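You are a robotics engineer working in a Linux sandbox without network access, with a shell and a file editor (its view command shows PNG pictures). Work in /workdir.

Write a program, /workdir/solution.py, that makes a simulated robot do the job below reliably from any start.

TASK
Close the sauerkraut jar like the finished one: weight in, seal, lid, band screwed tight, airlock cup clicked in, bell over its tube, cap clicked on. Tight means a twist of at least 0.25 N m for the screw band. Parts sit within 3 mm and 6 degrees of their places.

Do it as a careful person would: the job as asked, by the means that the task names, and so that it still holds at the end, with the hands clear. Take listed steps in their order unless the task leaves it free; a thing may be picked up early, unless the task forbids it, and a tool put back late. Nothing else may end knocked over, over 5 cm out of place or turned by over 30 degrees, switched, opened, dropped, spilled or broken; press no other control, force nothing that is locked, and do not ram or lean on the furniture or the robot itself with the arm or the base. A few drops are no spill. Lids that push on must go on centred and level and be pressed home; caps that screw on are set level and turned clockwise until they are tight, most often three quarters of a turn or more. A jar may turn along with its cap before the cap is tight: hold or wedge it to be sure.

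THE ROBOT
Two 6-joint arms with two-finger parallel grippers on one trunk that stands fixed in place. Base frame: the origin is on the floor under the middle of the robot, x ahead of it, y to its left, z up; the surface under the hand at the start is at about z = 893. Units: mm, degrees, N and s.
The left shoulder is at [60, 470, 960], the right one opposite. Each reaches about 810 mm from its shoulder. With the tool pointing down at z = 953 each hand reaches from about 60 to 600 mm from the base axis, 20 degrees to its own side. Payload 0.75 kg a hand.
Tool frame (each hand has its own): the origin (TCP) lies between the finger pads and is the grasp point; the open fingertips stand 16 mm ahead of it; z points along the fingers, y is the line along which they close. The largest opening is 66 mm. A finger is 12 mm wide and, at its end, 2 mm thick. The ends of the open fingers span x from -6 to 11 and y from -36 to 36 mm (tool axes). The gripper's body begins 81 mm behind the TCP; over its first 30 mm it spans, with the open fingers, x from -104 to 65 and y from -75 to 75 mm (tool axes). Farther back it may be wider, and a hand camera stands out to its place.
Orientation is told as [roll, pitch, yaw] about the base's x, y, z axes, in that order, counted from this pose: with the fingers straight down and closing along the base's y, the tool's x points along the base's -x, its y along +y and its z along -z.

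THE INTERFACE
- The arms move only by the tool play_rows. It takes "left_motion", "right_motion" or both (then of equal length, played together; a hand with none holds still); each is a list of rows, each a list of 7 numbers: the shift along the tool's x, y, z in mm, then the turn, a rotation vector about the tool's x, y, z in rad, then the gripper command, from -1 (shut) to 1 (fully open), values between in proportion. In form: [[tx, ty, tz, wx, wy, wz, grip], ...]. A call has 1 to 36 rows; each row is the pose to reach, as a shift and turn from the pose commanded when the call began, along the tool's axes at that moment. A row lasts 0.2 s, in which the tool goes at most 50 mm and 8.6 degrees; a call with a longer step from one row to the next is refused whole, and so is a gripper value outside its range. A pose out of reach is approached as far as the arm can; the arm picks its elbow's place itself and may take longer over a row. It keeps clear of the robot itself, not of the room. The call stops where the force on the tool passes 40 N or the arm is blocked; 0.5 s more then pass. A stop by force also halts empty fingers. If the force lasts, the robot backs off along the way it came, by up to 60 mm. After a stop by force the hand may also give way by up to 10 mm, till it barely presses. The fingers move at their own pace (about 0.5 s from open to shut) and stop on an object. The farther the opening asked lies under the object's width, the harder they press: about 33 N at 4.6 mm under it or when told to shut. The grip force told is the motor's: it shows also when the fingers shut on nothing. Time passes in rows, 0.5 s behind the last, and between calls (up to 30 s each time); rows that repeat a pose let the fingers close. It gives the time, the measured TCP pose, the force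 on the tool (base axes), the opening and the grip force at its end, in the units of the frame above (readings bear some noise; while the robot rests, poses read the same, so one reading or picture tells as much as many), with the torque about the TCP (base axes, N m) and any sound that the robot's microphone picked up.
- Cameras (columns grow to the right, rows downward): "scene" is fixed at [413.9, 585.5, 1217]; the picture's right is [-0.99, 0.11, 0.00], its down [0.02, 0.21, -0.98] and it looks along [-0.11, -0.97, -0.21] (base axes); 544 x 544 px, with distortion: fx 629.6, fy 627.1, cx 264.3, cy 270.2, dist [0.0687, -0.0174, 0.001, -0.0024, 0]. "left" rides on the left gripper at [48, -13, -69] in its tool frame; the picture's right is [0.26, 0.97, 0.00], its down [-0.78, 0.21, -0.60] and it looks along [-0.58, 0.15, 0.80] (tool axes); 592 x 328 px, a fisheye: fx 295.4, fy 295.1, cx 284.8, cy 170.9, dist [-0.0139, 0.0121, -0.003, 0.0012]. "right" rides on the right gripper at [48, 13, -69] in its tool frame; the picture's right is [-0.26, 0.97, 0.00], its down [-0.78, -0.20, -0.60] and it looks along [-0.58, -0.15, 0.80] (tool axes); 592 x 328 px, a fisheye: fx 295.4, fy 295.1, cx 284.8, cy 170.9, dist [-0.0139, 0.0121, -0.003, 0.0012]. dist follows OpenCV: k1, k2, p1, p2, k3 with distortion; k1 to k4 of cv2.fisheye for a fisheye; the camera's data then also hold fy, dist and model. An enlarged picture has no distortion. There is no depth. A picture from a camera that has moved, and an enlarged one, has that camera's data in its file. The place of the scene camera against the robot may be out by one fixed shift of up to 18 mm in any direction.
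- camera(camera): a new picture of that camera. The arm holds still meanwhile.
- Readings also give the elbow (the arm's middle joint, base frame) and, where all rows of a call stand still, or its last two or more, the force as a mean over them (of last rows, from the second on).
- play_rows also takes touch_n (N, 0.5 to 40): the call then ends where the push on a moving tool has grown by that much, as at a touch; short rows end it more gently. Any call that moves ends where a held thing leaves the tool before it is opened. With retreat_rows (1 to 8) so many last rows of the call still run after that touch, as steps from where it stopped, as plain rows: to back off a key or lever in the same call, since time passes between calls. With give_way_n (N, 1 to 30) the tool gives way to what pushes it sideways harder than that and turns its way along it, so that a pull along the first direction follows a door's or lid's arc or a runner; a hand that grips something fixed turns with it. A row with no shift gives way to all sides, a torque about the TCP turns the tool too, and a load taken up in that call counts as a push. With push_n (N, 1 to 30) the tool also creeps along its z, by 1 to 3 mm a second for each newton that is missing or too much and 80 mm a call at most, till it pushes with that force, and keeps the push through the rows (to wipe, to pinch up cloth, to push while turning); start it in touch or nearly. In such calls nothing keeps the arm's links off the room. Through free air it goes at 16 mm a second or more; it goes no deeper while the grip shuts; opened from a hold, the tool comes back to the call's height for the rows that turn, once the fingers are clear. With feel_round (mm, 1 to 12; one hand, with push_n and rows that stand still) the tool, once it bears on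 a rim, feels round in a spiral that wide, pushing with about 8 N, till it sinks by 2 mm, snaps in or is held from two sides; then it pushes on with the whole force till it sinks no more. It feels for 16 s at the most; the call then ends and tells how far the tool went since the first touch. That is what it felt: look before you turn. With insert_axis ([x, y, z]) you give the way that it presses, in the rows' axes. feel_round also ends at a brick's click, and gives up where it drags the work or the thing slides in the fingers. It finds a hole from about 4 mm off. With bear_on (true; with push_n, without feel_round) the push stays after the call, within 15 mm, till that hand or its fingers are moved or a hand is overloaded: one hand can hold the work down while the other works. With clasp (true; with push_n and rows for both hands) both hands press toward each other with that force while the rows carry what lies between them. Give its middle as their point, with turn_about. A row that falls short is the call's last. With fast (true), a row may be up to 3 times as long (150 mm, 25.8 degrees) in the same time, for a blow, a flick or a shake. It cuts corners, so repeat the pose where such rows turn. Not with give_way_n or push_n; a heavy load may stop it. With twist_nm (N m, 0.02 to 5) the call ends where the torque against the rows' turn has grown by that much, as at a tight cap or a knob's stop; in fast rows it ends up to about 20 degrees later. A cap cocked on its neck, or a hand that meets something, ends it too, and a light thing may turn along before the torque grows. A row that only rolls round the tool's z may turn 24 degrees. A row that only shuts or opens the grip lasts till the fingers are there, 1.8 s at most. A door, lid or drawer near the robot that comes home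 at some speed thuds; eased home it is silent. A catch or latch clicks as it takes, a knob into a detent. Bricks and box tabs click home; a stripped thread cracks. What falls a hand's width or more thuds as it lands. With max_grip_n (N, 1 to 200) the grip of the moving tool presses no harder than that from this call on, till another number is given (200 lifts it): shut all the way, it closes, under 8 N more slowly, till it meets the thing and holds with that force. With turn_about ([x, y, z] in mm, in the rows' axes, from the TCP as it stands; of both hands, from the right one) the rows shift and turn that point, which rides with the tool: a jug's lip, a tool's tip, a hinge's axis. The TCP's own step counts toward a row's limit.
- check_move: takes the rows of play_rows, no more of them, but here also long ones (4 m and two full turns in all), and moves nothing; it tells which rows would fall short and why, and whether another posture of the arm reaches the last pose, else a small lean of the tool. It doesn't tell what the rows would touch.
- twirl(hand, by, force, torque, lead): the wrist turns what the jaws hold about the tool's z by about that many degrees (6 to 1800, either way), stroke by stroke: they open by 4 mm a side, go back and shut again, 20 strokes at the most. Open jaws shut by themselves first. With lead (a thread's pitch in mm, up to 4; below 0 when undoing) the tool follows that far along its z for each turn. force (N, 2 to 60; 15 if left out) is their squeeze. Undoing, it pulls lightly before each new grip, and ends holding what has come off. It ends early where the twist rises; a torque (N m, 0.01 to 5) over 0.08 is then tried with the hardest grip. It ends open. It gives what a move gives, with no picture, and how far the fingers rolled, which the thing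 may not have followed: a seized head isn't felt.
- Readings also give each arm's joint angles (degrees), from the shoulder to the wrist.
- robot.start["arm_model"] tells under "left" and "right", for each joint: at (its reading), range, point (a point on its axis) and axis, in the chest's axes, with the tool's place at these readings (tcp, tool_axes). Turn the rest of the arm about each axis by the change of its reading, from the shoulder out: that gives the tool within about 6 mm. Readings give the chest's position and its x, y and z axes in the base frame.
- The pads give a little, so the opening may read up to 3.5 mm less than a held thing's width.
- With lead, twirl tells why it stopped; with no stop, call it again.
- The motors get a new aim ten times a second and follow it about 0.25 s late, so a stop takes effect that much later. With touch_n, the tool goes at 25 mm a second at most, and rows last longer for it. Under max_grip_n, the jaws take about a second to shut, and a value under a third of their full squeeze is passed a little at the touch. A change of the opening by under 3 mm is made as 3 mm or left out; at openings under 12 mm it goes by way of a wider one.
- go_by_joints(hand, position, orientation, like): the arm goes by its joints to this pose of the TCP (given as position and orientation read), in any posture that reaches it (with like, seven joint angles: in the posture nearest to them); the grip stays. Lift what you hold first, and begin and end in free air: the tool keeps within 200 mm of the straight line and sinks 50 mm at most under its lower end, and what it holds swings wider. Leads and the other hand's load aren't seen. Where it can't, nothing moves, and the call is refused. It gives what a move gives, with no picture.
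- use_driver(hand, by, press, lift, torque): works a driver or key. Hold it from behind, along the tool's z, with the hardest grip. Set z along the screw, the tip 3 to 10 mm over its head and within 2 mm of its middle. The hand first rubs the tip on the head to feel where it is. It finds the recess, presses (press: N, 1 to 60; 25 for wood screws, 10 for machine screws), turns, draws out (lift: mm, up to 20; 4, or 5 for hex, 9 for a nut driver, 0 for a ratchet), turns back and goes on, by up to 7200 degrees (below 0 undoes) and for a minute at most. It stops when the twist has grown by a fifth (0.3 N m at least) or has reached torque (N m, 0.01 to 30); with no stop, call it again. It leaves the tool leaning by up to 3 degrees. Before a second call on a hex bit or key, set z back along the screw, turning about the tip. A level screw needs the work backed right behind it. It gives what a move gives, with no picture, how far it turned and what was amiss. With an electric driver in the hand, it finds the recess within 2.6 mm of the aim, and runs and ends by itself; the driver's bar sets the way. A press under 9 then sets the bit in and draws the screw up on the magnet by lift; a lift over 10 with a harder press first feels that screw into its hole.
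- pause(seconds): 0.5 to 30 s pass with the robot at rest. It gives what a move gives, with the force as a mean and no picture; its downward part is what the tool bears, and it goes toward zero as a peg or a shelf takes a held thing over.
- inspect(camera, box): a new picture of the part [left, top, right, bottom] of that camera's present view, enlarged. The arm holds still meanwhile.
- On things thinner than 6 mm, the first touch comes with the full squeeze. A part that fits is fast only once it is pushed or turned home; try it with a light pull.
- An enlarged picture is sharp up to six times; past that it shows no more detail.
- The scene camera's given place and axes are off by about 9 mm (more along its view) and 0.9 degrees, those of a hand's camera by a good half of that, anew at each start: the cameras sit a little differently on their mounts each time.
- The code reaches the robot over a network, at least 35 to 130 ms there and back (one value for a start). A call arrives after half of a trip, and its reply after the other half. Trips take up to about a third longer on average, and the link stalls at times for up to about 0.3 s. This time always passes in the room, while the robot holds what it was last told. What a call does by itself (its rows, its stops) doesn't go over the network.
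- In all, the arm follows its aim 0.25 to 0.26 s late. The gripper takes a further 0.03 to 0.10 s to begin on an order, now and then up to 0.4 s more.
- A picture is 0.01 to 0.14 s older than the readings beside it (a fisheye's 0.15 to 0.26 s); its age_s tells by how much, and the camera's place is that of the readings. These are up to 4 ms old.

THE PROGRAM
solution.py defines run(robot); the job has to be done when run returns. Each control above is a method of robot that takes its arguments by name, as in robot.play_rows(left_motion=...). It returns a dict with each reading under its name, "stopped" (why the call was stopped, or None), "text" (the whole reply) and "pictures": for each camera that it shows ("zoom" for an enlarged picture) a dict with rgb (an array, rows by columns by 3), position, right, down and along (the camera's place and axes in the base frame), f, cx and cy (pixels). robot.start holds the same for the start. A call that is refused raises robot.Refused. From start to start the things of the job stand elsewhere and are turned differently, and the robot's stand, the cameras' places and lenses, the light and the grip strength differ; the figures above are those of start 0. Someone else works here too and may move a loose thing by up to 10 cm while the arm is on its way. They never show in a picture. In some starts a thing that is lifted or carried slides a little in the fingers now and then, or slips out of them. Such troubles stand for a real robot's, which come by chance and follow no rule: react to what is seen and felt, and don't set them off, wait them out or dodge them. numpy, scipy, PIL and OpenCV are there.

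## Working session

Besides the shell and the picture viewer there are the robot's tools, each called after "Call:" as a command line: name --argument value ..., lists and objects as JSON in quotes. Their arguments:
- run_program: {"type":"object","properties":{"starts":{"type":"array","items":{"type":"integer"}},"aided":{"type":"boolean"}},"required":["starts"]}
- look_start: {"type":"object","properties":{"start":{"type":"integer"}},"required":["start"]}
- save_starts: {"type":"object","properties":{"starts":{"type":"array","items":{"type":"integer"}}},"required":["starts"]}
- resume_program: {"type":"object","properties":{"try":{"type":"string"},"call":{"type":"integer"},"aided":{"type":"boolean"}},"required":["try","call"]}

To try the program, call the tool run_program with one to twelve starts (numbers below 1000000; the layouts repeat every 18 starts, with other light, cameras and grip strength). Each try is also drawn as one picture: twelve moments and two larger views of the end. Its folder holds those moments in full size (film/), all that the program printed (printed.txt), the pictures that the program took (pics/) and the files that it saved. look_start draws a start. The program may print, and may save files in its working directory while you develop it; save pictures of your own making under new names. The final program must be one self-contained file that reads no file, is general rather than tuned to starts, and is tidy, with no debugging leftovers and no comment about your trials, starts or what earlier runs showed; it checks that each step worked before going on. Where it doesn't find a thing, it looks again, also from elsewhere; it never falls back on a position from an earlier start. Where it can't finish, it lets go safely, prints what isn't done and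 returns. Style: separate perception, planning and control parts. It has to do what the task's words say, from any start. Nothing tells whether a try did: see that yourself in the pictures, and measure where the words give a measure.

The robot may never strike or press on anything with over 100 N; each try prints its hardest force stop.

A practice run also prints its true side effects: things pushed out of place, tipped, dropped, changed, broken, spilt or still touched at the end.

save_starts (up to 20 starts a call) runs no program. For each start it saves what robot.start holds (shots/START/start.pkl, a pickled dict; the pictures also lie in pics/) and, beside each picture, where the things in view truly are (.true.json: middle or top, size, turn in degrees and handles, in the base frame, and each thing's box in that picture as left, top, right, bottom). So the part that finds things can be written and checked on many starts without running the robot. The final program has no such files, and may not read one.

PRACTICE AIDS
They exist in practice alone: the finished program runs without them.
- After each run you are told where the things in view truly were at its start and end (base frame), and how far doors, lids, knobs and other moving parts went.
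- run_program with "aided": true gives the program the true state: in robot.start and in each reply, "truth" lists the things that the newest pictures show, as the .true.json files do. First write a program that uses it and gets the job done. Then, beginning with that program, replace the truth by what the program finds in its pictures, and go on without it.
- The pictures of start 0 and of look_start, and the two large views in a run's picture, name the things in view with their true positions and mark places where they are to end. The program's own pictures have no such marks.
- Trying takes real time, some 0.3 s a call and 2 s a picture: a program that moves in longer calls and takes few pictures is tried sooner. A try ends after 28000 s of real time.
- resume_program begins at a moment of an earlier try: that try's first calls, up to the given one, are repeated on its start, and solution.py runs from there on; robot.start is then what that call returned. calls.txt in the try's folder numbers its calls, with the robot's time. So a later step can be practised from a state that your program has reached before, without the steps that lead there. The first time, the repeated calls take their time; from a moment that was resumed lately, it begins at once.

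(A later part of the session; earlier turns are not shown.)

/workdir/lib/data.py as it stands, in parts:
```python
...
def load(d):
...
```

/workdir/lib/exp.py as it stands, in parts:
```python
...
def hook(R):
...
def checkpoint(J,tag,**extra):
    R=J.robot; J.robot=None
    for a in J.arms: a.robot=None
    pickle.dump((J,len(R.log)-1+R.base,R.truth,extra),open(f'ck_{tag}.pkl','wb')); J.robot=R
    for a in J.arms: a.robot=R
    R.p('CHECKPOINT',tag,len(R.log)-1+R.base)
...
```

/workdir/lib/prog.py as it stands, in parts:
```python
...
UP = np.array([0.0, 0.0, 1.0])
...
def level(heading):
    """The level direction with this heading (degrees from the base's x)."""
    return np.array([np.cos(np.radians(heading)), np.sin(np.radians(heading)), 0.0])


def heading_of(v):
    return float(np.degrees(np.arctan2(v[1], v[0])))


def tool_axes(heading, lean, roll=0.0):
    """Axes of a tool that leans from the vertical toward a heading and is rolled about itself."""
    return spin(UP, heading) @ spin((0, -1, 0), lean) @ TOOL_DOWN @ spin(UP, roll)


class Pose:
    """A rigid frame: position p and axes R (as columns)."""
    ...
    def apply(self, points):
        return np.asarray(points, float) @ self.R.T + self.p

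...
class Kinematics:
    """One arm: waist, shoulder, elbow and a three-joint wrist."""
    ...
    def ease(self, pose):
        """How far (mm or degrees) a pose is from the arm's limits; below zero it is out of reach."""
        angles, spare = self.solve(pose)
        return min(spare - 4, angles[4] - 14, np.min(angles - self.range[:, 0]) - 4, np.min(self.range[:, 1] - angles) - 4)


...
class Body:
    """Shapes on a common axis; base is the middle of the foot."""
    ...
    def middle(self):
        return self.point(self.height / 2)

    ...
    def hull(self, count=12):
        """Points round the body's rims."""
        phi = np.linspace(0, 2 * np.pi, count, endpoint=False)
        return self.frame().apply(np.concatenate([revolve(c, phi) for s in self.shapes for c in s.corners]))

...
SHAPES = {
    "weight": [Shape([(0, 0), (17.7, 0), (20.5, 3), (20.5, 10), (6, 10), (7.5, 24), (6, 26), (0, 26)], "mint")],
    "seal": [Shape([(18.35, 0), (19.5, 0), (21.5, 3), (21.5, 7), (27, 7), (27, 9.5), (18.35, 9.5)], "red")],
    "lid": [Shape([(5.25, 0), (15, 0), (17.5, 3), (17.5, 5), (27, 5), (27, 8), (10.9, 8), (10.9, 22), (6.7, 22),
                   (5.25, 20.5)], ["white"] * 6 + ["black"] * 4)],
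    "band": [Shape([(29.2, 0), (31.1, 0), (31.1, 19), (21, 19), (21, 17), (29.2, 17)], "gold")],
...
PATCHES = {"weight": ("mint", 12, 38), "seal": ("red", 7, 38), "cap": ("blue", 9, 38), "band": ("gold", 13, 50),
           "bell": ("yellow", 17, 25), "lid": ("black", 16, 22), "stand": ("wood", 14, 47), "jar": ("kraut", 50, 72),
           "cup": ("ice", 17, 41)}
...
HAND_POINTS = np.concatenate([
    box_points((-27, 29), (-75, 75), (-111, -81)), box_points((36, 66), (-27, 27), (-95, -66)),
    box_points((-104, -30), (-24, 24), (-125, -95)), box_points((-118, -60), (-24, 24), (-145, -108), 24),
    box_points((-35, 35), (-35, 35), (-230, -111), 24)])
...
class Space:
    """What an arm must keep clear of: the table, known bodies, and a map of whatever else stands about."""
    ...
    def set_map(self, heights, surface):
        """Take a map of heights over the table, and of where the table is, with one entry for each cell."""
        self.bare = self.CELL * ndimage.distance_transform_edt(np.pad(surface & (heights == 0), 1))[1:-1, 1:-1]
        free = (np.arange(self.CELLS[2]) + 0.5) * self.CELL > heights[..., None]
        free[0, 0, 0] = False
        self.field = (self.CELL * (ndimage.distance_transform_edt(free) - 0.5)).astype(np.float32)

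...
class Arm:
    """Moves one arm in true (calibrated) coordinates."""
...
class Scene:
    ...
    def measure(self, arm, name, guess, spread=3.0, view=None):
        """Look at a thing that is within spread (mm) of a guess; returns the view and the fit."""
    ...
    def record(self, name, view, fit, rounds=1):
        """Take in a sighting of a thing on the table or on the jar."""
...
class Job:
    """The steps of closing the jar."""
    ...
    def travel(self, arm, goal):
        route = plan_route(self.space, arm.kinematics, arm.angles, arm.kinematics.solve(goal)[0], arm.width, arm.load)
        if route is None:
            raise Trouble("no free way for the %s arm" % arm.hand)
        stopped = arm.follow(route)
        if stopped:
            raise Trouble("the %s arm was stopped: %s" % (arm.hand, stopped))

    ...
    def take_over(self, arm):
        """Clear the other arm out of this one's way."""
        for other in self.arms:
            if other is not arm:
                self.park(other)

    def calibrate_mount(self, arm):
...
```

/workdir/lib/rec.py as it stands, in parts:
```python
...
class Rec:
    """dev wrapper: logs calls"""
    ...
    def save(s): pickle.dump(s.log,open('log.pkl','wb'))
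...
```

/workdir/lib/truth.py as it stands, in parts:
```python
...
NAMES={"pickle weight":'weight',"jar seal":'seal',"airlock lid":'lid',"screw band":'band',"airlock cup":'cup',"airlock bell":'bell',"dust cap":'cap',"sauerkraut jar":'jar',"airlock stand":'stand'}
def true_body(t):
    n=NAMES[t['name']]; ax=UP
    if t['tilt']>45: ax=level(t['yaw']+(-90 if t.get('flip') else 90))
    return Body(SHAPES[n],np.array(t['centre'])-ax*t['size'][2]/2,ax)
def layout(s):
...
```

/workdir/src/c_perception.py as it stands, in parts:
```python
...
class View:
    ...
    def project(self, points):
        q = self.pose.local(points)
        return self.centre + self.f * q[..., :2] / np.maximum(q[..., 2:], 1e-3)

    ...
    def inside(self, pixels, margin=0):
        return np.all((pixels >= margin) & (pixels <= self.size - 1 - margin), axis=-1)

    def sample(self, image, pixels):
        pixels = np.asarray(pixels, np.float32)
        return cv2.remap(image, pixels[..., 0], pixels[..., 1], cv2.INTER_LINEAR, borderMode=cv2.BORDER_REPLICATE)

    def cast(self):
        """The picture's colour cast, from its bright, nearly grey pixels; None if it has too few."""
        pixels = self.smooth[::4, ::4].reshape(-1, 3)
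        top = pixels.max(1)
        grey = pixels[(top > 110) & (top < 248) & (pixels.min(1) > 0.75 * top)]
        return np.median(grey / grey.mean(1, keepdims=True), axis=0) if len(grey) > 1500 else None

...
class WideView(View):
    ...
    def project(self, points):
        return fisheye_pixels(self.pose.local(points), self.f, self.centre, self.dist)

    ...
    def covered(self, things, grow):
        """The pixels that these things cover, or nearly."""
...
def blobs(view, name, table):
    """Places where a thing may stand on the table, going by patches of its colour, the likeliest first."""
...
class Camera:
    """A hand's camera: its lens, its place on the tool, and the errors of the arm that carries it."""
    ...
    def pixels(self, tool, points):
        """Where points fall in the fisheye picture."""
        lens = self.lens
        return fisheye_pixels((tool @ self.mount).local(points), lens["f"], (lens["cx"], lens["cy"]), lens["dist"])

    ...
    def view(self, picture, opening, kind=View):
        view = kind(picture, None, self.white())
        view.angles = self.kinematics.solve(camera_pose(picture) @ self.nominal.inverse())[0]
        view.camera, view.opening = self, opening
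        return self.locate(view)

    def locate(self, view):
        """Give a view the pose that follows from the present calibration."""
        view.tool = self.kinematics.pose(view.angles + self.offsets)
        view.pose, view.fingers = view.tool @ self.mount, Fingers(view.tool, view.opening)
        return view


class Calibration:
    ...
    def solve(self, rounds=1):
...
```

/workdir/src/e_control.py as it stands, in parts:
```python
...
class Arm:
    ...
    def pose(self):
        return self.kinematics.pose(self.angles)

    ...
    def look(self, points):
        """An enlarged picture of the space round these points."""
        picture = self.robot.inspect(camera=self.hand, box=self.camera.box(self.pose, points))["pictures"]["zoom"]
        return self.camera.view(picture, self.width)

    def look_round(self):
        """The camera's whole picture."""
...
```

```bash
cd /workdir; cat lib/exp.py lib/rec.py lib/truth.py; cat solution.py; cat t_plan.py; cat build.py; ls runs; du -sh runs; df -h . | tail -1
```

```text
import prog
from truth import *
from rec import Rec
import os
def hook(R):
    prog.trace=R.p; os.makedirs('ov',exist_ok=True)
    def show(view,b,others,label):
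        im=view.rgb[...,::-1].copy(); o=Outline(view,b,others)
        if len(o.points):
            off,tr=find_edges(view,o,3)
            for p,bd,f,t in zip(o.pixels,o.border,off,tr):
                c=((0,255,0) if bd else (255,255,0)) if abs(f)<1.5 and t>0.2 else (255,0,255)
                cv2.circle(im,(int(p[0]*16),int(p[1]*16)),26,c,-1,cv2.LINE_AA,4)
        t='%d %s %.2f'%(len(R.log)-1+R.base,label,b.support)
        cv2.putText(im,t,(4,30),0,1,(0,0,0),5);cv2.putText(im,t,(4,30),0,1,(255,255,255),2)
        cv2.imwrite('ov/%03d_%s.jpg'%(len(R.log)-1+R.base,label.replace(' ','_')),im)
    prog.show=show
def checkpoint(J,tag,**extra):
    R=J.robot; J.robot=None
    for a in J.arms: a.robot=None
    pickle.dump((J,len(R.log)-1+R.base,R.truth,extra),open(f'ck_{tag}.pkl','wb')); J.robot=R
    for a in J.arms: a.robot=R
    R.p('CHECKPOINT',tag,len(R.log)-1+R.base)
def restore(robot,path):
    R=Rec(robot); J,R.base,R.truth,extra=pickle.load(open('/workdir/runs/'+path,'rb')); hook(R); J.robot=R
    for a in J.arms: a.robot=R; a.__dict__.setdefault('adrift',False); a.__dict__.setdefault('clicks',0)
    return R,J,extra
def stations(arm):
    s=arm.side; sh=arm.kinematics.shoulder
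    for p,lean,roll in (((260,230,1150),0,0),((400,250,1160),22,150),((570,200,1160),42,160),((570,60,1160),52,160),((450,90,1160),35,150),((300,90,1150),15,0)):
        p=np.array(p)*(1,s,1); yield Pose(p,tool_axes(heading_of(p-sh),lean,roll*s))
def seeded(robot,s):
    R=Rec(robot); hook(R); J=Job(R); T=layout(s); J.space.set_map(true_heights(T),true_surface(T))
    seeds={NAMES[n]:true_body(t) for n,t in T.items() if n in NAMES}; J.bodies.update(seeds)
    for arm in J.arms:
        J.take_over(arm); done=False
        for k,P in enumerate(stations(arm)):
            J.travel(arm,P)
            w=arm.look(arm.pose.apply([(-400,0,400),(48,0,400)])); c=w.cast(); R.log[-1][2]['tag']='wide'
            if c is not None: arm.camera.casts.append(c)
            if not done and k>=3: done=J.calibrate_mount(arm)
            if not done: continue
            for n,b in seeds.items():
                if n in('cup','jar','stand'): continue
                px=arm.camera.pixels(arm.pose,b.middle()); ray=b.middle()-w.pose.p
                if not(100<px[0]<490 and 20<px[1]<300) or nearest(J.scene.hiders(w,n,b),w.pose.p,unit(ray)[None])[0]<np.linalg.norm(ray): continue
                v,f=J.scene.measure(arm,n,J.bodies[n],35 if len(J.scene.calibration.sightings)<30 else 15)
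                if f.support>.6 and f.seen>30: J.scene.record(n,v,f,3)
        R.p(arm.hand,'errors',arm.camera.errors,'table',J.scene.table)
    for n in seeds: R.p(n,J.bodies[n].base-true_body([t for m,t in T.items() if NAMES.get(m)==n][0]).base)
    return R,J
def tr(R,*names):
    inv={v:k for k,v in NAMES.items()}; j=R.truth['sauerkraut jar']
    for n in names:
        t=R.truth[inv[n]]; R.p('  TRUE',n,np.array(t['centre'][:2])-(j['centre'][:2] if n!='jar' else 0.),'z',np.array(t['foot_top_z'])-893,'tilt',t['tilt'],'yaw',t['yaw'])

def odd(r): return [l for l in r['text'].split('\n') if not l.startswith(('left','right','chest','time_s'))]
def peek(R,a,*names):
    R.inspect(camera=a.hand,box=[140,10,450,320]); tr(R,*names)
import pickle,time,numpy as np
class Rec:
    """dev wrapper: logs calls"""
    def __init__(s,robot):
        s.r=robot; s.start=robot.start; s.Refused=robot.Refused; s.log=[('start',{},robot.start)]; s.truth={}; s.tag=''; s.base=0; s.f=open('out.txt','w'); s.note(robot.start)
    def note(s,r):
        for t in r.get('truth',[]) or []: s.truth[t['name']]=t
    def __getattr__(s,name):
        if name.startswith('__'): raise AttributeError(name)
        def f(**kw):
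            t=time.time(); r=getattr(s.r,name)(**kw); r['wall']=(t,time.time()); s.note(r); r['tag']=s.tag; s.log.append((name,kw,r)); return r
        return f
    def p(s,*a):
        print(f'[{len(s.log)-1+s.base}]',*[np.round(x,2) if isinstance(x,(np.ndarray,float,np.floating)) else x for x in a],file=s.f,flush=True)
    def save(s): pickle.dump(s.log,open('log.pkl','wb'))
np.set_printoptions(suppress=True,linewidth=170)
from prog import *
import json,glob,pickle
NAMES={"pickle weight":'weight',"jar seal":'seal',"airlock lid":'lid',"screw band":'band',"airlock cup":'cup',"airlock bell":'bell',"dust cap":'cap',"sauerkraut jar":'jar',"airlock stand":'stand'}
def true_body(t):
    n=NAMES[t['name']]; ax=UP
    if t['tilt']>45: ax=level(t['yaw']+(-90 if t.get('flip') else 90))
    return Body(SHAPES[n],np.array(t['centre'])-ax*t['size'][2]/2,ax)
def layout(s):
    T={}
    for f in glob.glob(f'/workdir/shots/{s%18}/pics/*.true.json'):
        for t in json.load(open(f))['things']: T[t['name']]=t
    T['airlock cup']['flip']=s%18 in(0,4,5,10,11,17)
    st=T['airlock stand']; R=spin(UP,st['yaw']-180); c=np.array(st['centre'])*(1,1,0)
    def add(n,d,size,top): T[n]=dict(name=n,centre=list(c+R@np.array([*d,930.])),size=size,yaw=st['yaw'],foot_top_z=[893,893+top],tilt=0)
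    add('waffle iron',(-62,-476),[216,189,1],108); add('handle',(-62,-358),[100,50,1],96)
    if 'batter jug' not in T: add('batter jug',(102,-269),[112,145,1],100)
    return T
def true_heights(T):
    g=Space.CORNER+(np.mgrid[:Space.CELLS[0],:Space.CELLS[1]].transpose(1,2,0)+.5)*Space.CELL; H=np.zeros(g.shape[:2])
    for n,t in T.items():
        if n in NAMES or 'size' not in t or t['centre'][2]<893 or t['centre'][2]>1100: continue
        d=g-t['centre'][:2]; top=t['foot_top_z'][1]-893
        if n=='finished kraut jar':
            r=np.linalg.norm(d,axis=2); H=np.maximum(H,np.where(r<21,top,np.where(r<36,133,0)))
        else:
            u=level(t['yaw'])[:2]; m=(abs(d@u)<t['size'][0]/2+1)&(abs(d@[-u[1],u[0]])<t['size'][1]/2+1); H=np.maximum(H,m*top)
    return H
def true_space(T):
    sp=Space(893.); sp.set_map(true_heights(T),true_surface(T)); sp.bodies={NAMES[n]:true_body(t) for n,t in T.items() if n in NAMES}
    return sp
SEAT=dict(weight=91,seal=118,lid=122.5,band=116,cup=128,bell=165,cap=185)
TOP=dict(weight=125,seal=125,lid=128,band=145,cup=145,bell=193,cap=193)

def true_surface(T):
    st=T['airlock stand']; g=(Space.cells()-st['centre'][:2])@spin(UP,st['yaw']-180)[:2,:2]
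    return (g[...,0]>-250)&(g[...,1]<60)&(g[...,0]<250)
SEAT.update(cup=129.3,band=113.5,bell=148.5,cap=185)
import sys; sys.path.insert(0,'/workdir/lib')
from exp import *
def run(robot):
    R,J,x=restore(robot,'020_start3/ck_cupdone.pkl'); a,hd=J.arms
    try:
        jar=J.bodies['jar']; jar.base[:2]=np.array(R.truth['sauerkraut jar']['centre'][:2])+(1,0)
        for n in J.stack[1:]: J.scene.forget(n); J.bodies[n]=Body(SHAPES[n],jar.point(SEAT[n]))
        a.slide(stand_off(a.pose,.6)); J.aim(a,'cup',4)
        for name,h in(('bell',176),('cap',192)):
            g=plan_grasps(J.space,J.arms,name,jar.point(h),J.stack)[0]; a=g.arm; R.p(name,a.hand,g.cost,angle_between(g.relative.R[:,2],-UP))
            J.pick(name,g); tr(R,name)
            c,P=setting_poses(J.space,a.kinematics,a.load,a.pose.R,jar.point(h),a.width,J.stack)[0]
            J.travel(a,J.load_pose(a,P.R,jar.point(220))); J.check_load(a,name); cup=J.aim(a,'cup',6); b=J.aim(a,'band',4); R.p(cup.base-b.base)
            Q=J.load_pose(a,P.R,cup.point(70)); a.slide(Q); a.settle(Q,a.load.base); J.check_load(a,name); cup=J.aim(a,'cup'); tr(R,name,'cup')
            Q=J.load_pose(a,P.R,cup.point(70)); a.settle(Q,a.load.base)
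            checkpoint(J,name,P=P,cup=cup,hand=J.arms.index(a))
            for k in ((56,46) if name=='bell' else (64,61,58,55,52)):
                a.slide(J.load_pose(a,P.R,cup.point(k)),speed=3); R.p(k,a.load.carried(a.pose).base-cup.base,a.reading('contact_force'),odd(a.reply)); peek(R,a,name)
            a.grip(a.width+8,max_grip_n=200); R.p(odd(a.reply)); a.load=None; a.slide(a.pose.shifted(25*UP)); a.grip(66); a.look(cup.hull()); tr(R,name,'cup','jar')
        a.grip(0); tip=np.array([8.2,0,16]) if P.R[2,0]<0 else np.array([-1.8,0,16]); Q=Pose(cup.point(76)-P.R@tip,P.R); a.slide(Q); a.settle(Q,tip)
        checkpoint(J,'overcap',P=P,cup=cup,hand=J.arms.index(a))
        a.slide(Q.shifted(-7*UP),speed=2); rest=a.command; q0=a.angles; a.STIFFNESS=np.array([43,265,227,30,37,10.])
        for F in (3,6,9,12,16,20,25,0):
            s=a.bear(rest,-F*UP,tip)
            R.p('push',F,a.pose.apply(tip)-cup.base,a.angles-q0,a.reading('contact_force'),s,odd(a.reply)); peek(R,a,'cap')
        a.slide(Q.shifted(30*UP)); a.grip(66); a.look(cup.hull()); tr(R,'bell','cap','cup','jar')
    finally: R.save()
import sys,time; sys.path.insert(0,'lib')
from truth import *
class A: pass
for s in range(18):
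    st=pickle.load(open(f'shots/{s}/start.pkl','rb')); arms=[]
    for h in('left','right'):
        a=A(); a.hand=h; a.kinematics=Kinematics(st,h); arms.append(a)
    sp=true_space(layout(s)); jar=sp.bodies['jar']; stack=('jar',)
    for n in('weight','seal','lid','band'):
        sp.bodies[n]=Body(SHAPES[n],jar.point(SEAT[n])); stack+=(n,)
    t=time.time(); c=sp.bodies['cup']; seat=jar.point(129.3)
    P=plan_grasps(sp,arms,'cup',seat,stack); Q=plan_staging(sp,arms,'cup',seat,stack)
    def d(g):
        p=g.pose(c); return '%5.1f %s slant %3.0f lean %2.0f along %.0f cam %s'%(g.cost,g.arm.hand[0],np.degrees(np.arcsin(-p.R[:,2]@c.axis)),angle_between(p.R[:,2],-UP),(p.apply(PAD)-c.base)@c.axis,'stem' if p.R[:,0]@c.axis<0 else 'mouth')
    print(s,[int(np.linalg.norm((c.middle()-a.kinematics.shoulder)[:2])) for a in arms],[int((heading_of(-c.axis)-heading_of(c.base-a.kinematics.shoulder)+180)%360-180) for a in arms],'stand %.0f'%(c.distance(sp.bodies['stand'].hull(36)).min()),d(P[0]) if P else 'NONE','|',(round(Q[0]),d(Q[1]),Q[2].p[:2].round()) if Q else 'NONE','%.1fs'%(time.time()-t))
import glob,sys
s=''.join(open(f).read() for f in sorted(glob.glob('/workdir/src/*.py')))
open('/workdir/lib/prog.py','w').write(s)
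if len(sys.argv)>1: open('/workdir/solution.py','w').write(s)
002_start1
003_start3
004_start2
004_start3
005_start3
006_start0
007_start0
007_start14
007_start4
008_start4
009_start2
009_start6
010_start23
011_start23
012_start3
013_start3
014_start3
015_start3
016_start3
017_start3
018_start3
019_start3
020_start3
021_start3
912M	runs
/dev/vda        252G  3.1G   79G   4% /
```

```bash
cd /workdir; cat mont.py; python3 mont.py v/m.jpg 3 640 shots/0/pics/000_scene.png shots/2/pics/000_scene.png shots/6/pics/000_scene.png shots/0/pics/000_left.png shots/2/pics/000_left.png shots/6/pics/000_left.png; python3 - <<'E'
import sys; sys.path.insert(0,'lib')
from truth import *
for s in range(18):
    T=layout(s)
    print(s,' '.join('%s(%d,%d)'%(NAMES.get(n,n[:6]),*t['centre'][:2]) for n,t in T.items() if n in NAMES or n in('finished kraut jar','batter jug')))
E
```

```text
import sys,cv2,numpy as np
def mont(ims,out,cols=4,w=None):
    ims=[cv2.imread(f) if isinstance(f,str) else f for f in ims]
    if w: ims=[cv2.resize(i,(w,int(i.shape[0]*w/i.shape[1])),interpolation=cv2.INTER_AREA if w<i.shape[1] else cv2.INTER_CUBIC) for i in ims]
    H=max(i.shape[0] for i in ims); W=max(i.shape[1] for i in ims)
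    n=len(ims); rows=(n+cols-1)//cols
    M=np.zeros((rows*H,min(cols,n)*W,3),np.uint8)
    for k,i in enumerate(ims):
        M[k//cols*H:k//cols*H+i.shape[0],k%cols*W:k%cols*W+i.shape[1]]=i
    cv2.imwrite(out,M)
if __name__=='__main__':
    import os
    fs=sys.argv[4:]
    ims=[]
    for f in fs:
        i=cv2.imread(f); cv2.putText(i,os.path.basename(f)[:-4],(4,16),0,0.55,(255,0,255),2); ims.append(i)
    mont(ims,sys.argv[1],int(sys.argv[2]),int(sys.argv[3]) or None)
0 jar(480,-112) weight(347,-34) seal(332,-145) lid(413,-291) bell(407,-53) band(455,27) cup(546,-32) cap(414,-195) stand(532,10) finish(620,-130) batter(634,-259)
1 jar(412,-3) weight(330,132) seal(308,40) lid(342,-183) bell(506,-183) band(438,106) cup(544,17) cap(401,-82) stand(532,110) finish(620,-30) batter(634,-159)
2 jar(474,123) weight(414,32) seal(445,-48) lid(629,-13) bell(347,107) band(370,182) cup(578,337) cap(499,21) stand(440,242) finish(601,205) batter(702,123)
3 jar(422,113) weight(326,250) seal(331,138) lid(383,-54) bell(478,-59) band(441,209) cup(660,183) cap(427,27) stand(532,210) finish(620,70) batter(634,-59)
4 jar(442,103) weight(331,58) seal(337,182) lid(380,-105) bell(375,-8) band(455,211) cup(555,175) cap(490,8) stand(532,210) finish(620,70) batter(634,-59)
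5 jar(460,11) weight(306,134) seal(334,40) lid(360,-45) bell(473,-174) band(439,126) cup(613,98) cap(439,-88) stand(532,110) finish(620,-30) batter(634,-159)
6 jar(457,-93) weight(366,-14) seal(487,-275) lid(349,-204) bell(384,-320) band(671,-5) cup(439,18) cap(503,-178) finish(620,-130) stand(532,10) batter(634,-259)
7 jar(474,109) weight(647,173) seal(366,128) lid(335,11) bell(319,210) band(443,210) cup(535,252) cap(426,20) stand(532,210) finish(620,70) batter(634,-59)
8 jar(462,98) weight(331,27) seal(444,-102) lid(331,162) bell(348,222) band(438,212) cup(599,170) cap(681,175) stand(532,210) finish(620,70) batter(634,-59)
9 jar(468,99) weight(340,225) seal(413,-94) lid(361,27) bell(327,-95) band(434,218) cup(652,174) cap(458,9) stand(532,210) finish(620,70) batter(634,-59)
10 jar(380,34) weight(312,118) seal(496,-176) lid(617,68) bell(333,-102) band(497,-29) cup(400,126) cap(594,140) stand(532,110) finish(620,-30) batter(634,-159)
11 jar(437,88) weight(341,231) seal(364,-12) lid(329,134) bell(348,-117) band(453,215) cup(542,168) cap(448,5) stand(532,210) finish(620,70) batter(634,-59)
12 jar(446,12) weight(355,102) seal(348,-53) lid(461,-153) bell(363,-187) band(450,129) cup(535,35) cap(458,-70) stand(532,110) finish(620,-30) batter(634,-159)
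13 jar(428,112) weight(493,-53) seal(387,-97) lid(319,87) bell(343,-27) band(455,212) cup(630,168) cap(517,16) stand(532,210) finish(620,70) batter(634,-59)
14 jar(420,82) weight(339,-8) seal(311,150) lid(449,-68) bell(307,-105) band(410,207) cup(514,79) cap(434,7) stand(532,210) finish(620,70) batter(634,-59)
15 jar(503,-128) weight(488,-294) seal(311,55) lid(375,-223) bell(514,-46) band(422,41) cup(396,-46) cap(373,-114) stand(532,10) finish(620,-130) batter(634,-259)
16 jar(450,5) weight(344,-33) seal(357,-101) lid(477,-196) bell(393,-167) band(430,129) cup(640,147) cap(478,-85) stand(532,110) finish(620,-30) batter(634,-159)
17 jar(427,35) weight(504,-157) seal(334,-1) lid(359,-136) bell(439,-238) band(671,75) cup(404,146) cap(490,-61) stand(532,110) finish(620,-30) batter(634,-159)
```

View /workdir/v/m.jpg

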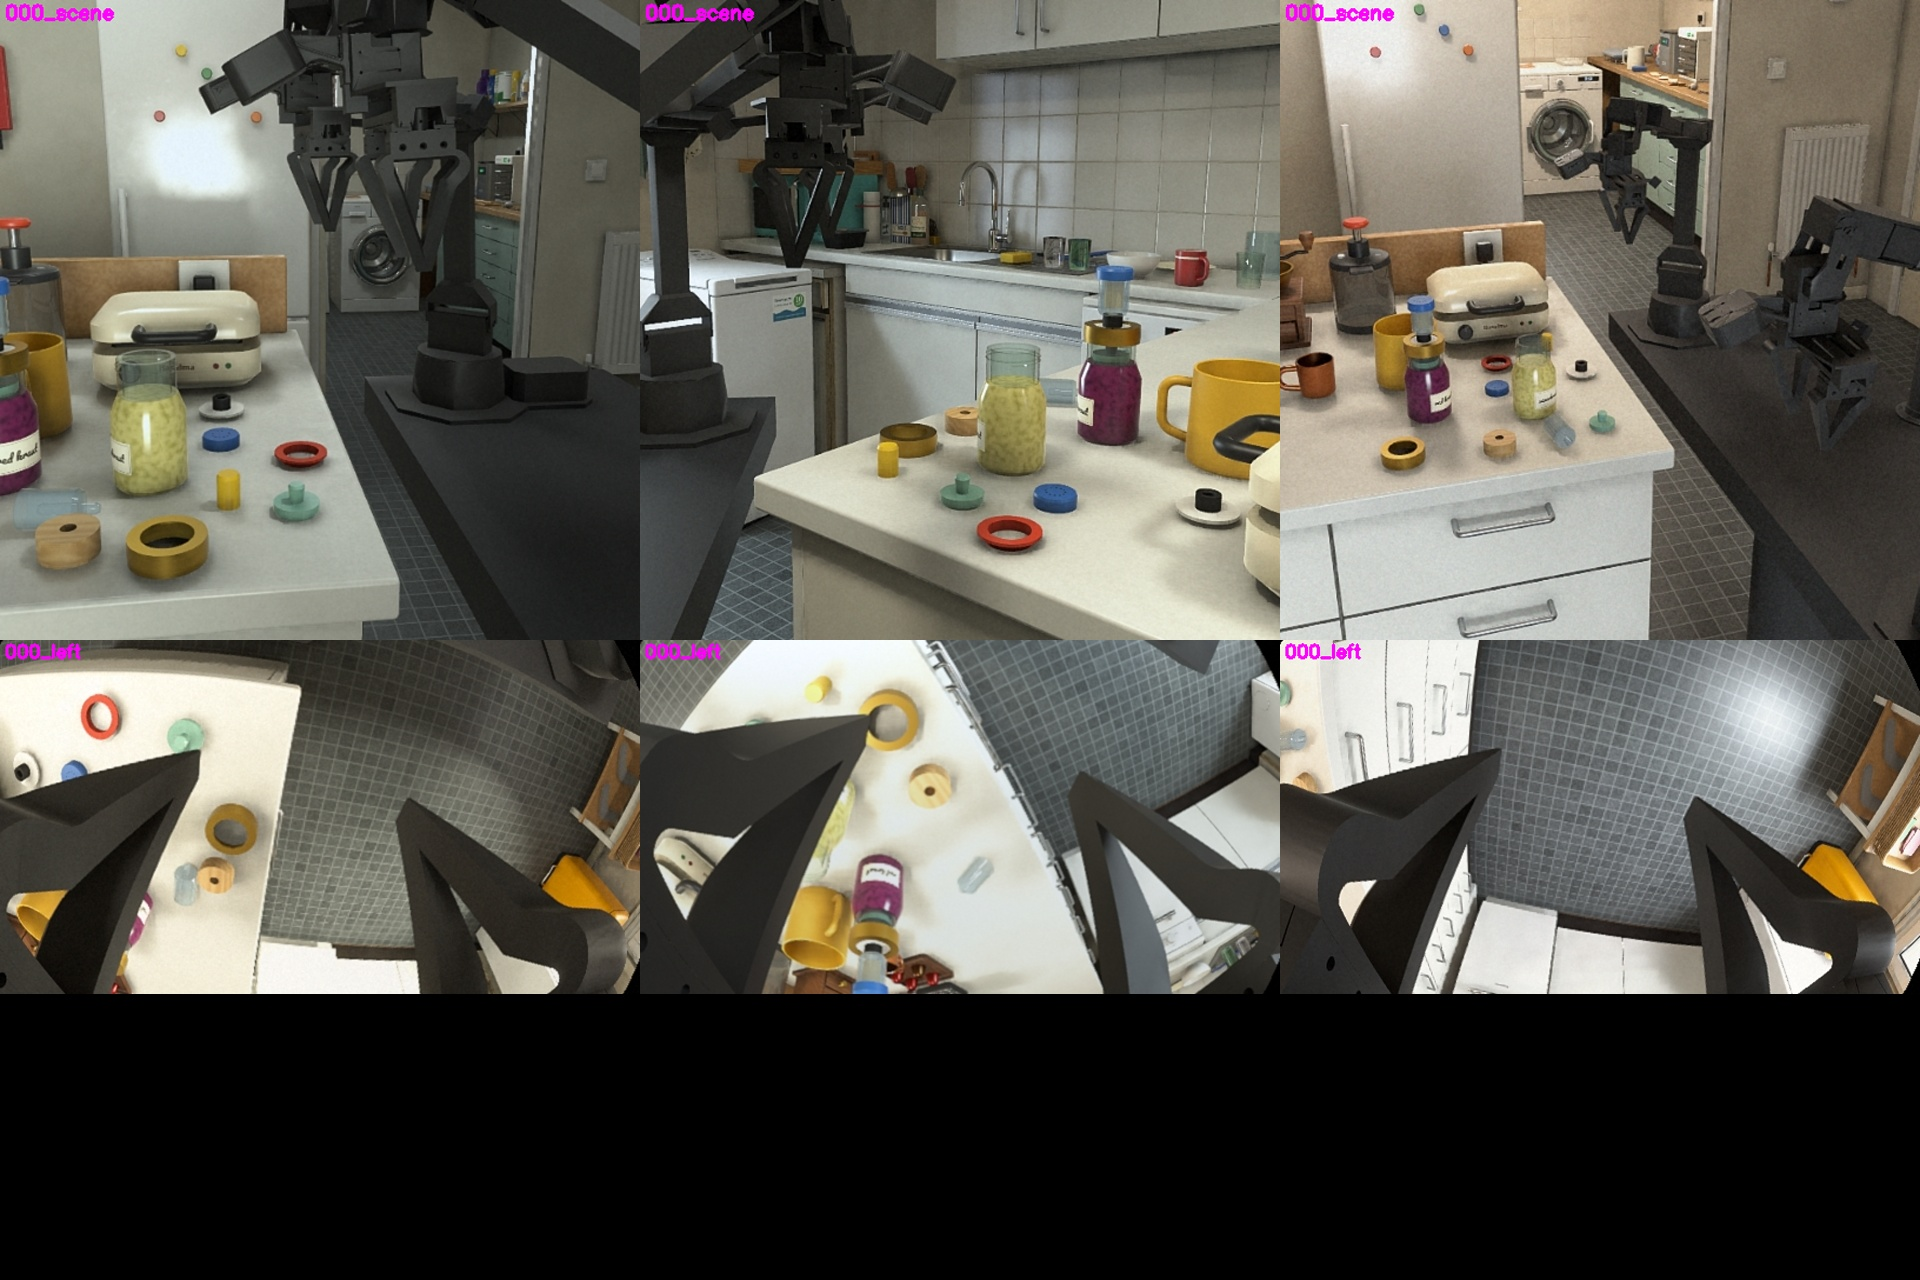

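```bash
cd /workdir; python3 - <<'E'
import sys; sys.path.insert(0,'lib')
from truth import *
for s in range(18):
    T=layout(s)
    print(s,' '.join('%s %s'%(NAMES[n],t['tilt']) for n,t in T.items() if n in NAMES))
print(layout(2)['screw band'])
im=cv2.imread('shots/2/pics/000_scene.png'); cv2.imwrite('v/m.jpg',cv2.resize(im[320:420,170:310],None,fx=6,fy=6,interpolation=cv2.INTER_CUBIC))
E
```

```text
0 jar 0 weight 0 seal 0 lid 0 bell 0 band 0 cup 90 cap 0 stand 0
1 jar 0 weight 0 seal 0 lid 0 bell 0 band 0 cup 90 cap 0 stand 0
2 jar 0 weight 0 seal 0 lid 0 bell 0 band 0 cup 90 cap 0 stand 0
3 jar 0 weight 0 seal 0 lid 0 bell 0 band 0 cup 90 cap 0 stand 0
4 jar 0 weight 0 seal 0 lid 0 bell 0 band 0 cup 90 cap 0 stand 0
5 jar 0 weight 0 seal 0 lid 0 bell 0 band 0 cup 90 cap 0 stand 0
6 jar 0 weight 0 seal 0 lid 0 bell 0 band 0 cup 90 cap 0 stand 0
7 jar 0 weight 0 seal 0 lid 0 bell 0 band 0 cup 90 cap 0 stand 0
8 jar 0 weight 0 seal 0 lid 0 bell 0 band 0 cup 90 cap 0 stand 0
9 jar 0 weight 0 seal 0 lid 0 bell 0 band 0 cup 90 cap 0 stand 0
10 jar 0 weight 0 seal 0 lid 0 bell 0 band 0 cup 90 cap 0 stand 0
11 jar 0 weight 0 seal 0 lid 0 bell 0 band 0 cup 90 cap 0 stand 0
12 jar 0 weight 0 seal 0 lid 0 bell 0 band 0 cup 90 cap 0 stand 0
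13 jar 0 weight 0 seal 0 lid 0 bell 0 band 0 cup 90 cap 0 stand 0
14 jar 0 weight 0 seal 0 lid 0 bell 0 band 0 cup 90 cap 0 stand 0
15 jar 0 weight 0 seal 0 lid 0 bell 0 band 0 cup 90 cap 0 stand 0
16 jar 0 weight 0 seal 0 lid 0 bell 0 band 0 cup 90 cap 0 stand 0
17 jar 0 weight 0 seal 0 lid 0 bell 0 band 0 cup 90 cap 0 stand 0
{'name': 'screw band', 'centre': [370.0, 182.0, 902.0], 'size': [62.0, 62.0, 19.0], 'yaw': -134.0, 'tilt': 0, 'foot_top_z': [893.0, 912.0], 'box': [199, 44, 259, 104]}
```

View /workdir/v/m.jpg

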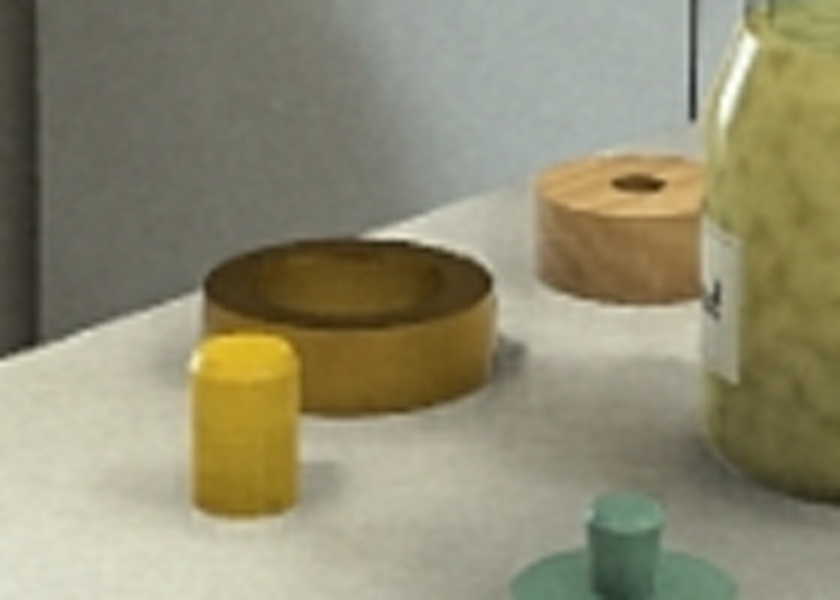

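```bash
cd /workdir; cat > t_blob.py <<'E'
import sys,time; sys.path.insert(0,'lib')
from truth import *
tot={n:[0,0,0] for n in PATCHES}
for s in range(18):
    st=pickle.load(open(f'shots/{s}/start.pkl','rb')); T={NAMES[n]:true_body(t) for n,t in layout(s).items() if n in NAMES}
    for h in('left','right'):
        c=Camera(st,h,Kinematics(st,h)); v=c.view(st['pictures'][h],66,WideView); w=v.cast(); v.white=1. if w is None else w
        cov=v.covered([v.fingers],4)
        for n in PATCHES:
            B=blobs(v,n,893.); px=v.project(T[n].middle()); vis=v.inside(px,20) and not cov[int(px[1]),int(px[0])] and np.linalg.norm(T[n].middle()-v.pose.p)<540
            hit=[np.linalg.norm((b-T[n].middle())[:2])<50 for b in B]
            tot[n][0]+=vis; tot[n][1]+=vis and any(hit); tot[n][2]+=len(B)-sum(hit)
            if vis and not any(hit): print(s,h,n,px.round(),end='; ')
print(); print({k:[int(x) for x in v] for k,v in tot.items()})
E
python3 build.py; time python3 t_blob.py
```

```text
1 left weight [277.  90.]; 1 left lid [44. 62.]; 1 left cup [170. 209.]; 3 right weight [539.  40.]; 3 right lid [327. 113.]; 4 right lid [548.  57.]; 9 left weight [345. 119.]; 9 left stand [290. 226.]; 9 left cup [253. 269.]; 9 right weight [533.  53.]; 9 right bell [294.  78.]; 10 right bell [324.  88.]; 12 left seal [130.  73.]; 12 left bell [44. 76.]; 14 left cup [206. 204.]; 14 right bell [278.  63.]; 15 left lid [38. 77.]; 16 left seal [101.  74.]; 17 left cup [264. 140.]; 17 right lid [294. 112.]; 
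{'weight': [23, 19, 2], 'seal': [27, 25, 0], 'cap': [9, 9, 0], 'band': [15, 15, 14], 'bell': [22, 18, 5], 'lid': [20, 15, 71], 'stand': [17, 16, 23], 'jar': [5, 5, 3], 'cup': [15, 11, 23]}
real	0m8.199s
user	0m14.971s
sys	0m0.866s
```

```bash
cd /workdir; cat > solution.py <<'E'
import sys; sys.path.insert(0,'/workdir/lib')
from exp import *
def st2(arm):
    s=arm.side; sh=arm.kinematics.shoulder
    for p,lean,roll in (((260,200,1150),0,0),((380,290,1160),22,150),((560,250,1160),40,160),((590,90,1160),50,160),((450,110,1160),32,150),((330,60,1150),20,0),((480,20,1160),42,180)):
        p=np.array(p)*(1,s,1); yield Pose(p,tool_axes(heading_of(p-sh),lean,roll*s))
def run(robot):
    R=Rec(robot); hook(R); J=Job(R); J.space.set_map(np.full(Space.CELLS[:2],215.),np.zeros(Space.CELLS[:2],bool))
    wides=[]
    try:
      for arm in J.arms:
        J.take_over(arm); done=False
        for k,P in enumerate(st2(arm)):
            J.travel(arm,P); R.tag='wide'
            w=arm.look_round(); R.tag='mid'; arm.look(arm.pose.apply([(-400,0,400),(48,0,400)])); R.tag='mount'
            tips=w.project(w.tool.apply(np.array([(3,y,22) for y in(-33,-21,-9,9,21,33)])))
            if not done and w.sample(w.smooth,tips[None]).max(-1).min()>110: done=J.calibrate_mount(arm); arm.camera.locate(w)
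            for n in PATCHES:
                for place in blobs(w,n,J.scene.table)[:2]:
                    if not(250<place[0]<760 and abs(place[1])<420) or abs(arm.camera.pixels(arm.pose,place)[0]-296)>200: continue
                    R.tag=n; t0=time.time()
                    if n=='cup': G=[Body(SHAPES[n],place-36*level(h),level(h)) for h in range(0,360,30)]
                    else: G=[Body(SHAPES[n],place-PATCHES[n][1]*UP)]
                    v=arm.look(np.concatenate([place+(g.hull()-place)*1.15 for g in G])); R.log[-1][2]['place']=place
                    if n=='cup': continue
                    v,f=J.scene.measure(arm,n,G[0],12,v)
                    ok=f.support>.65 and f.seen>30 and abs(f.base[2]-J.scene.table)<40
                    R.p(arm.hand,k,n,place,f.base,f.support,f.score,f.seen,ok,time.time()-t0)
                    if ok and n not in('jar','stand'): J.scene.record(n,v,f,3)
        R.p(arm.hand,'errors',arm.camera.errors,'table',J.scene.table)
      inv={v:k for k,v in NAMES.items()}
      for n in J.bodies: R.p(n,J.bodies[n].base-true_body(R.truth[inv[n]]).base)
    finally:
      checkpoint(J,'survey'); R.save()
import time
E
python3 - <<'E'
import sys; sys.path.insert(0,'/workdir'); sys.path.insert(0,'/workdir/lib')
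from solution import *
st=pickle.load(open('/workdir/shots/0/start.pkl','rb'))
for h in('left','right'):
    a=Arm.__new__(Arm); a.kinematics=Kinematics(st,h); a.side=1 if h=='left' else -1; c=Camera(st,h,a.kinematics)
    for P in st2(a):
        e=P@c.mount; print(h,round(a.kinematics.ease(P)),a.kinematics.solve(P)[0].round(),e.p.round(),(e.p+e.R[:,2]*(893-e.p[2])/e.R[2,2]).round()[:2],P.apply(HAND_POINTS)[:,2].min().round()-893)
E
```

```text
left 15 [ 53.  -2.  75.   0. 107.  -0.] [ 221.  231. 1220.] [411.  80.] 323.0
left 21 [  29.  -11.   85.   -0.   83. -150.] [ 403.  317. 1238.] [294. 194.] 317.0
left 11 [  24.   13.   62.   -0.   64. -160.] [ 559.  281. 1240.] [556. 144.] 272.0
left 5 [  36.   36.   30.   -0.   64. -160.] [ 585.  129. 1236.] [602. -45.] 245.0
left 21 [  43.   16.   55.   -0.   77. -150.] [ 469.  140. 1238.] [379.   5.] 293.0
left 31 [57. 17. 53.  0. 91. -0.] [ 282.  111. 1199.] [ 598. -217.] 296.0
left -9 [ 47.  32.  33.  -0.  73. 180.] [ 482.   37. 1244.] [469. -29.] 268.0
right 15 [ 54.  -2.  75.  -0. 107.  -0.] [ 222. -231. 1219.] [411. -79.] 323.0
right 21 [  29.  -11.   85.   -0.   83. -150.] [ 402. -317. 1237.] [ 294. -195.] 317.0
right 11 [  24.   13.   62.    0.   64. -160.] [ 559. -281. 1239.] [ 556. -144.] 272.0
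right 5 [  36.   36.   31.    0.   63. -160.] [ 584. -129. 1235.] [602.  45.] 245.0
right 21 [  43.   16.   55.   -0.   77. -150.] [ 468. -140. 1237.] [379.  -6.] 293.0
right 31 [57. 17. 52. -0. 91. -0.] [ 282. -110. 1199.] [598. 218.] 296.0
right -9 [ 47.  32.  34.   0.  72. 180.] [ 482.  -37. 1243.] [469.  29.] 268.0
```

```bash
cd /workdir; sed -i 's/42,180))/42,165))/' solution.py
```

```text
(no output)
```

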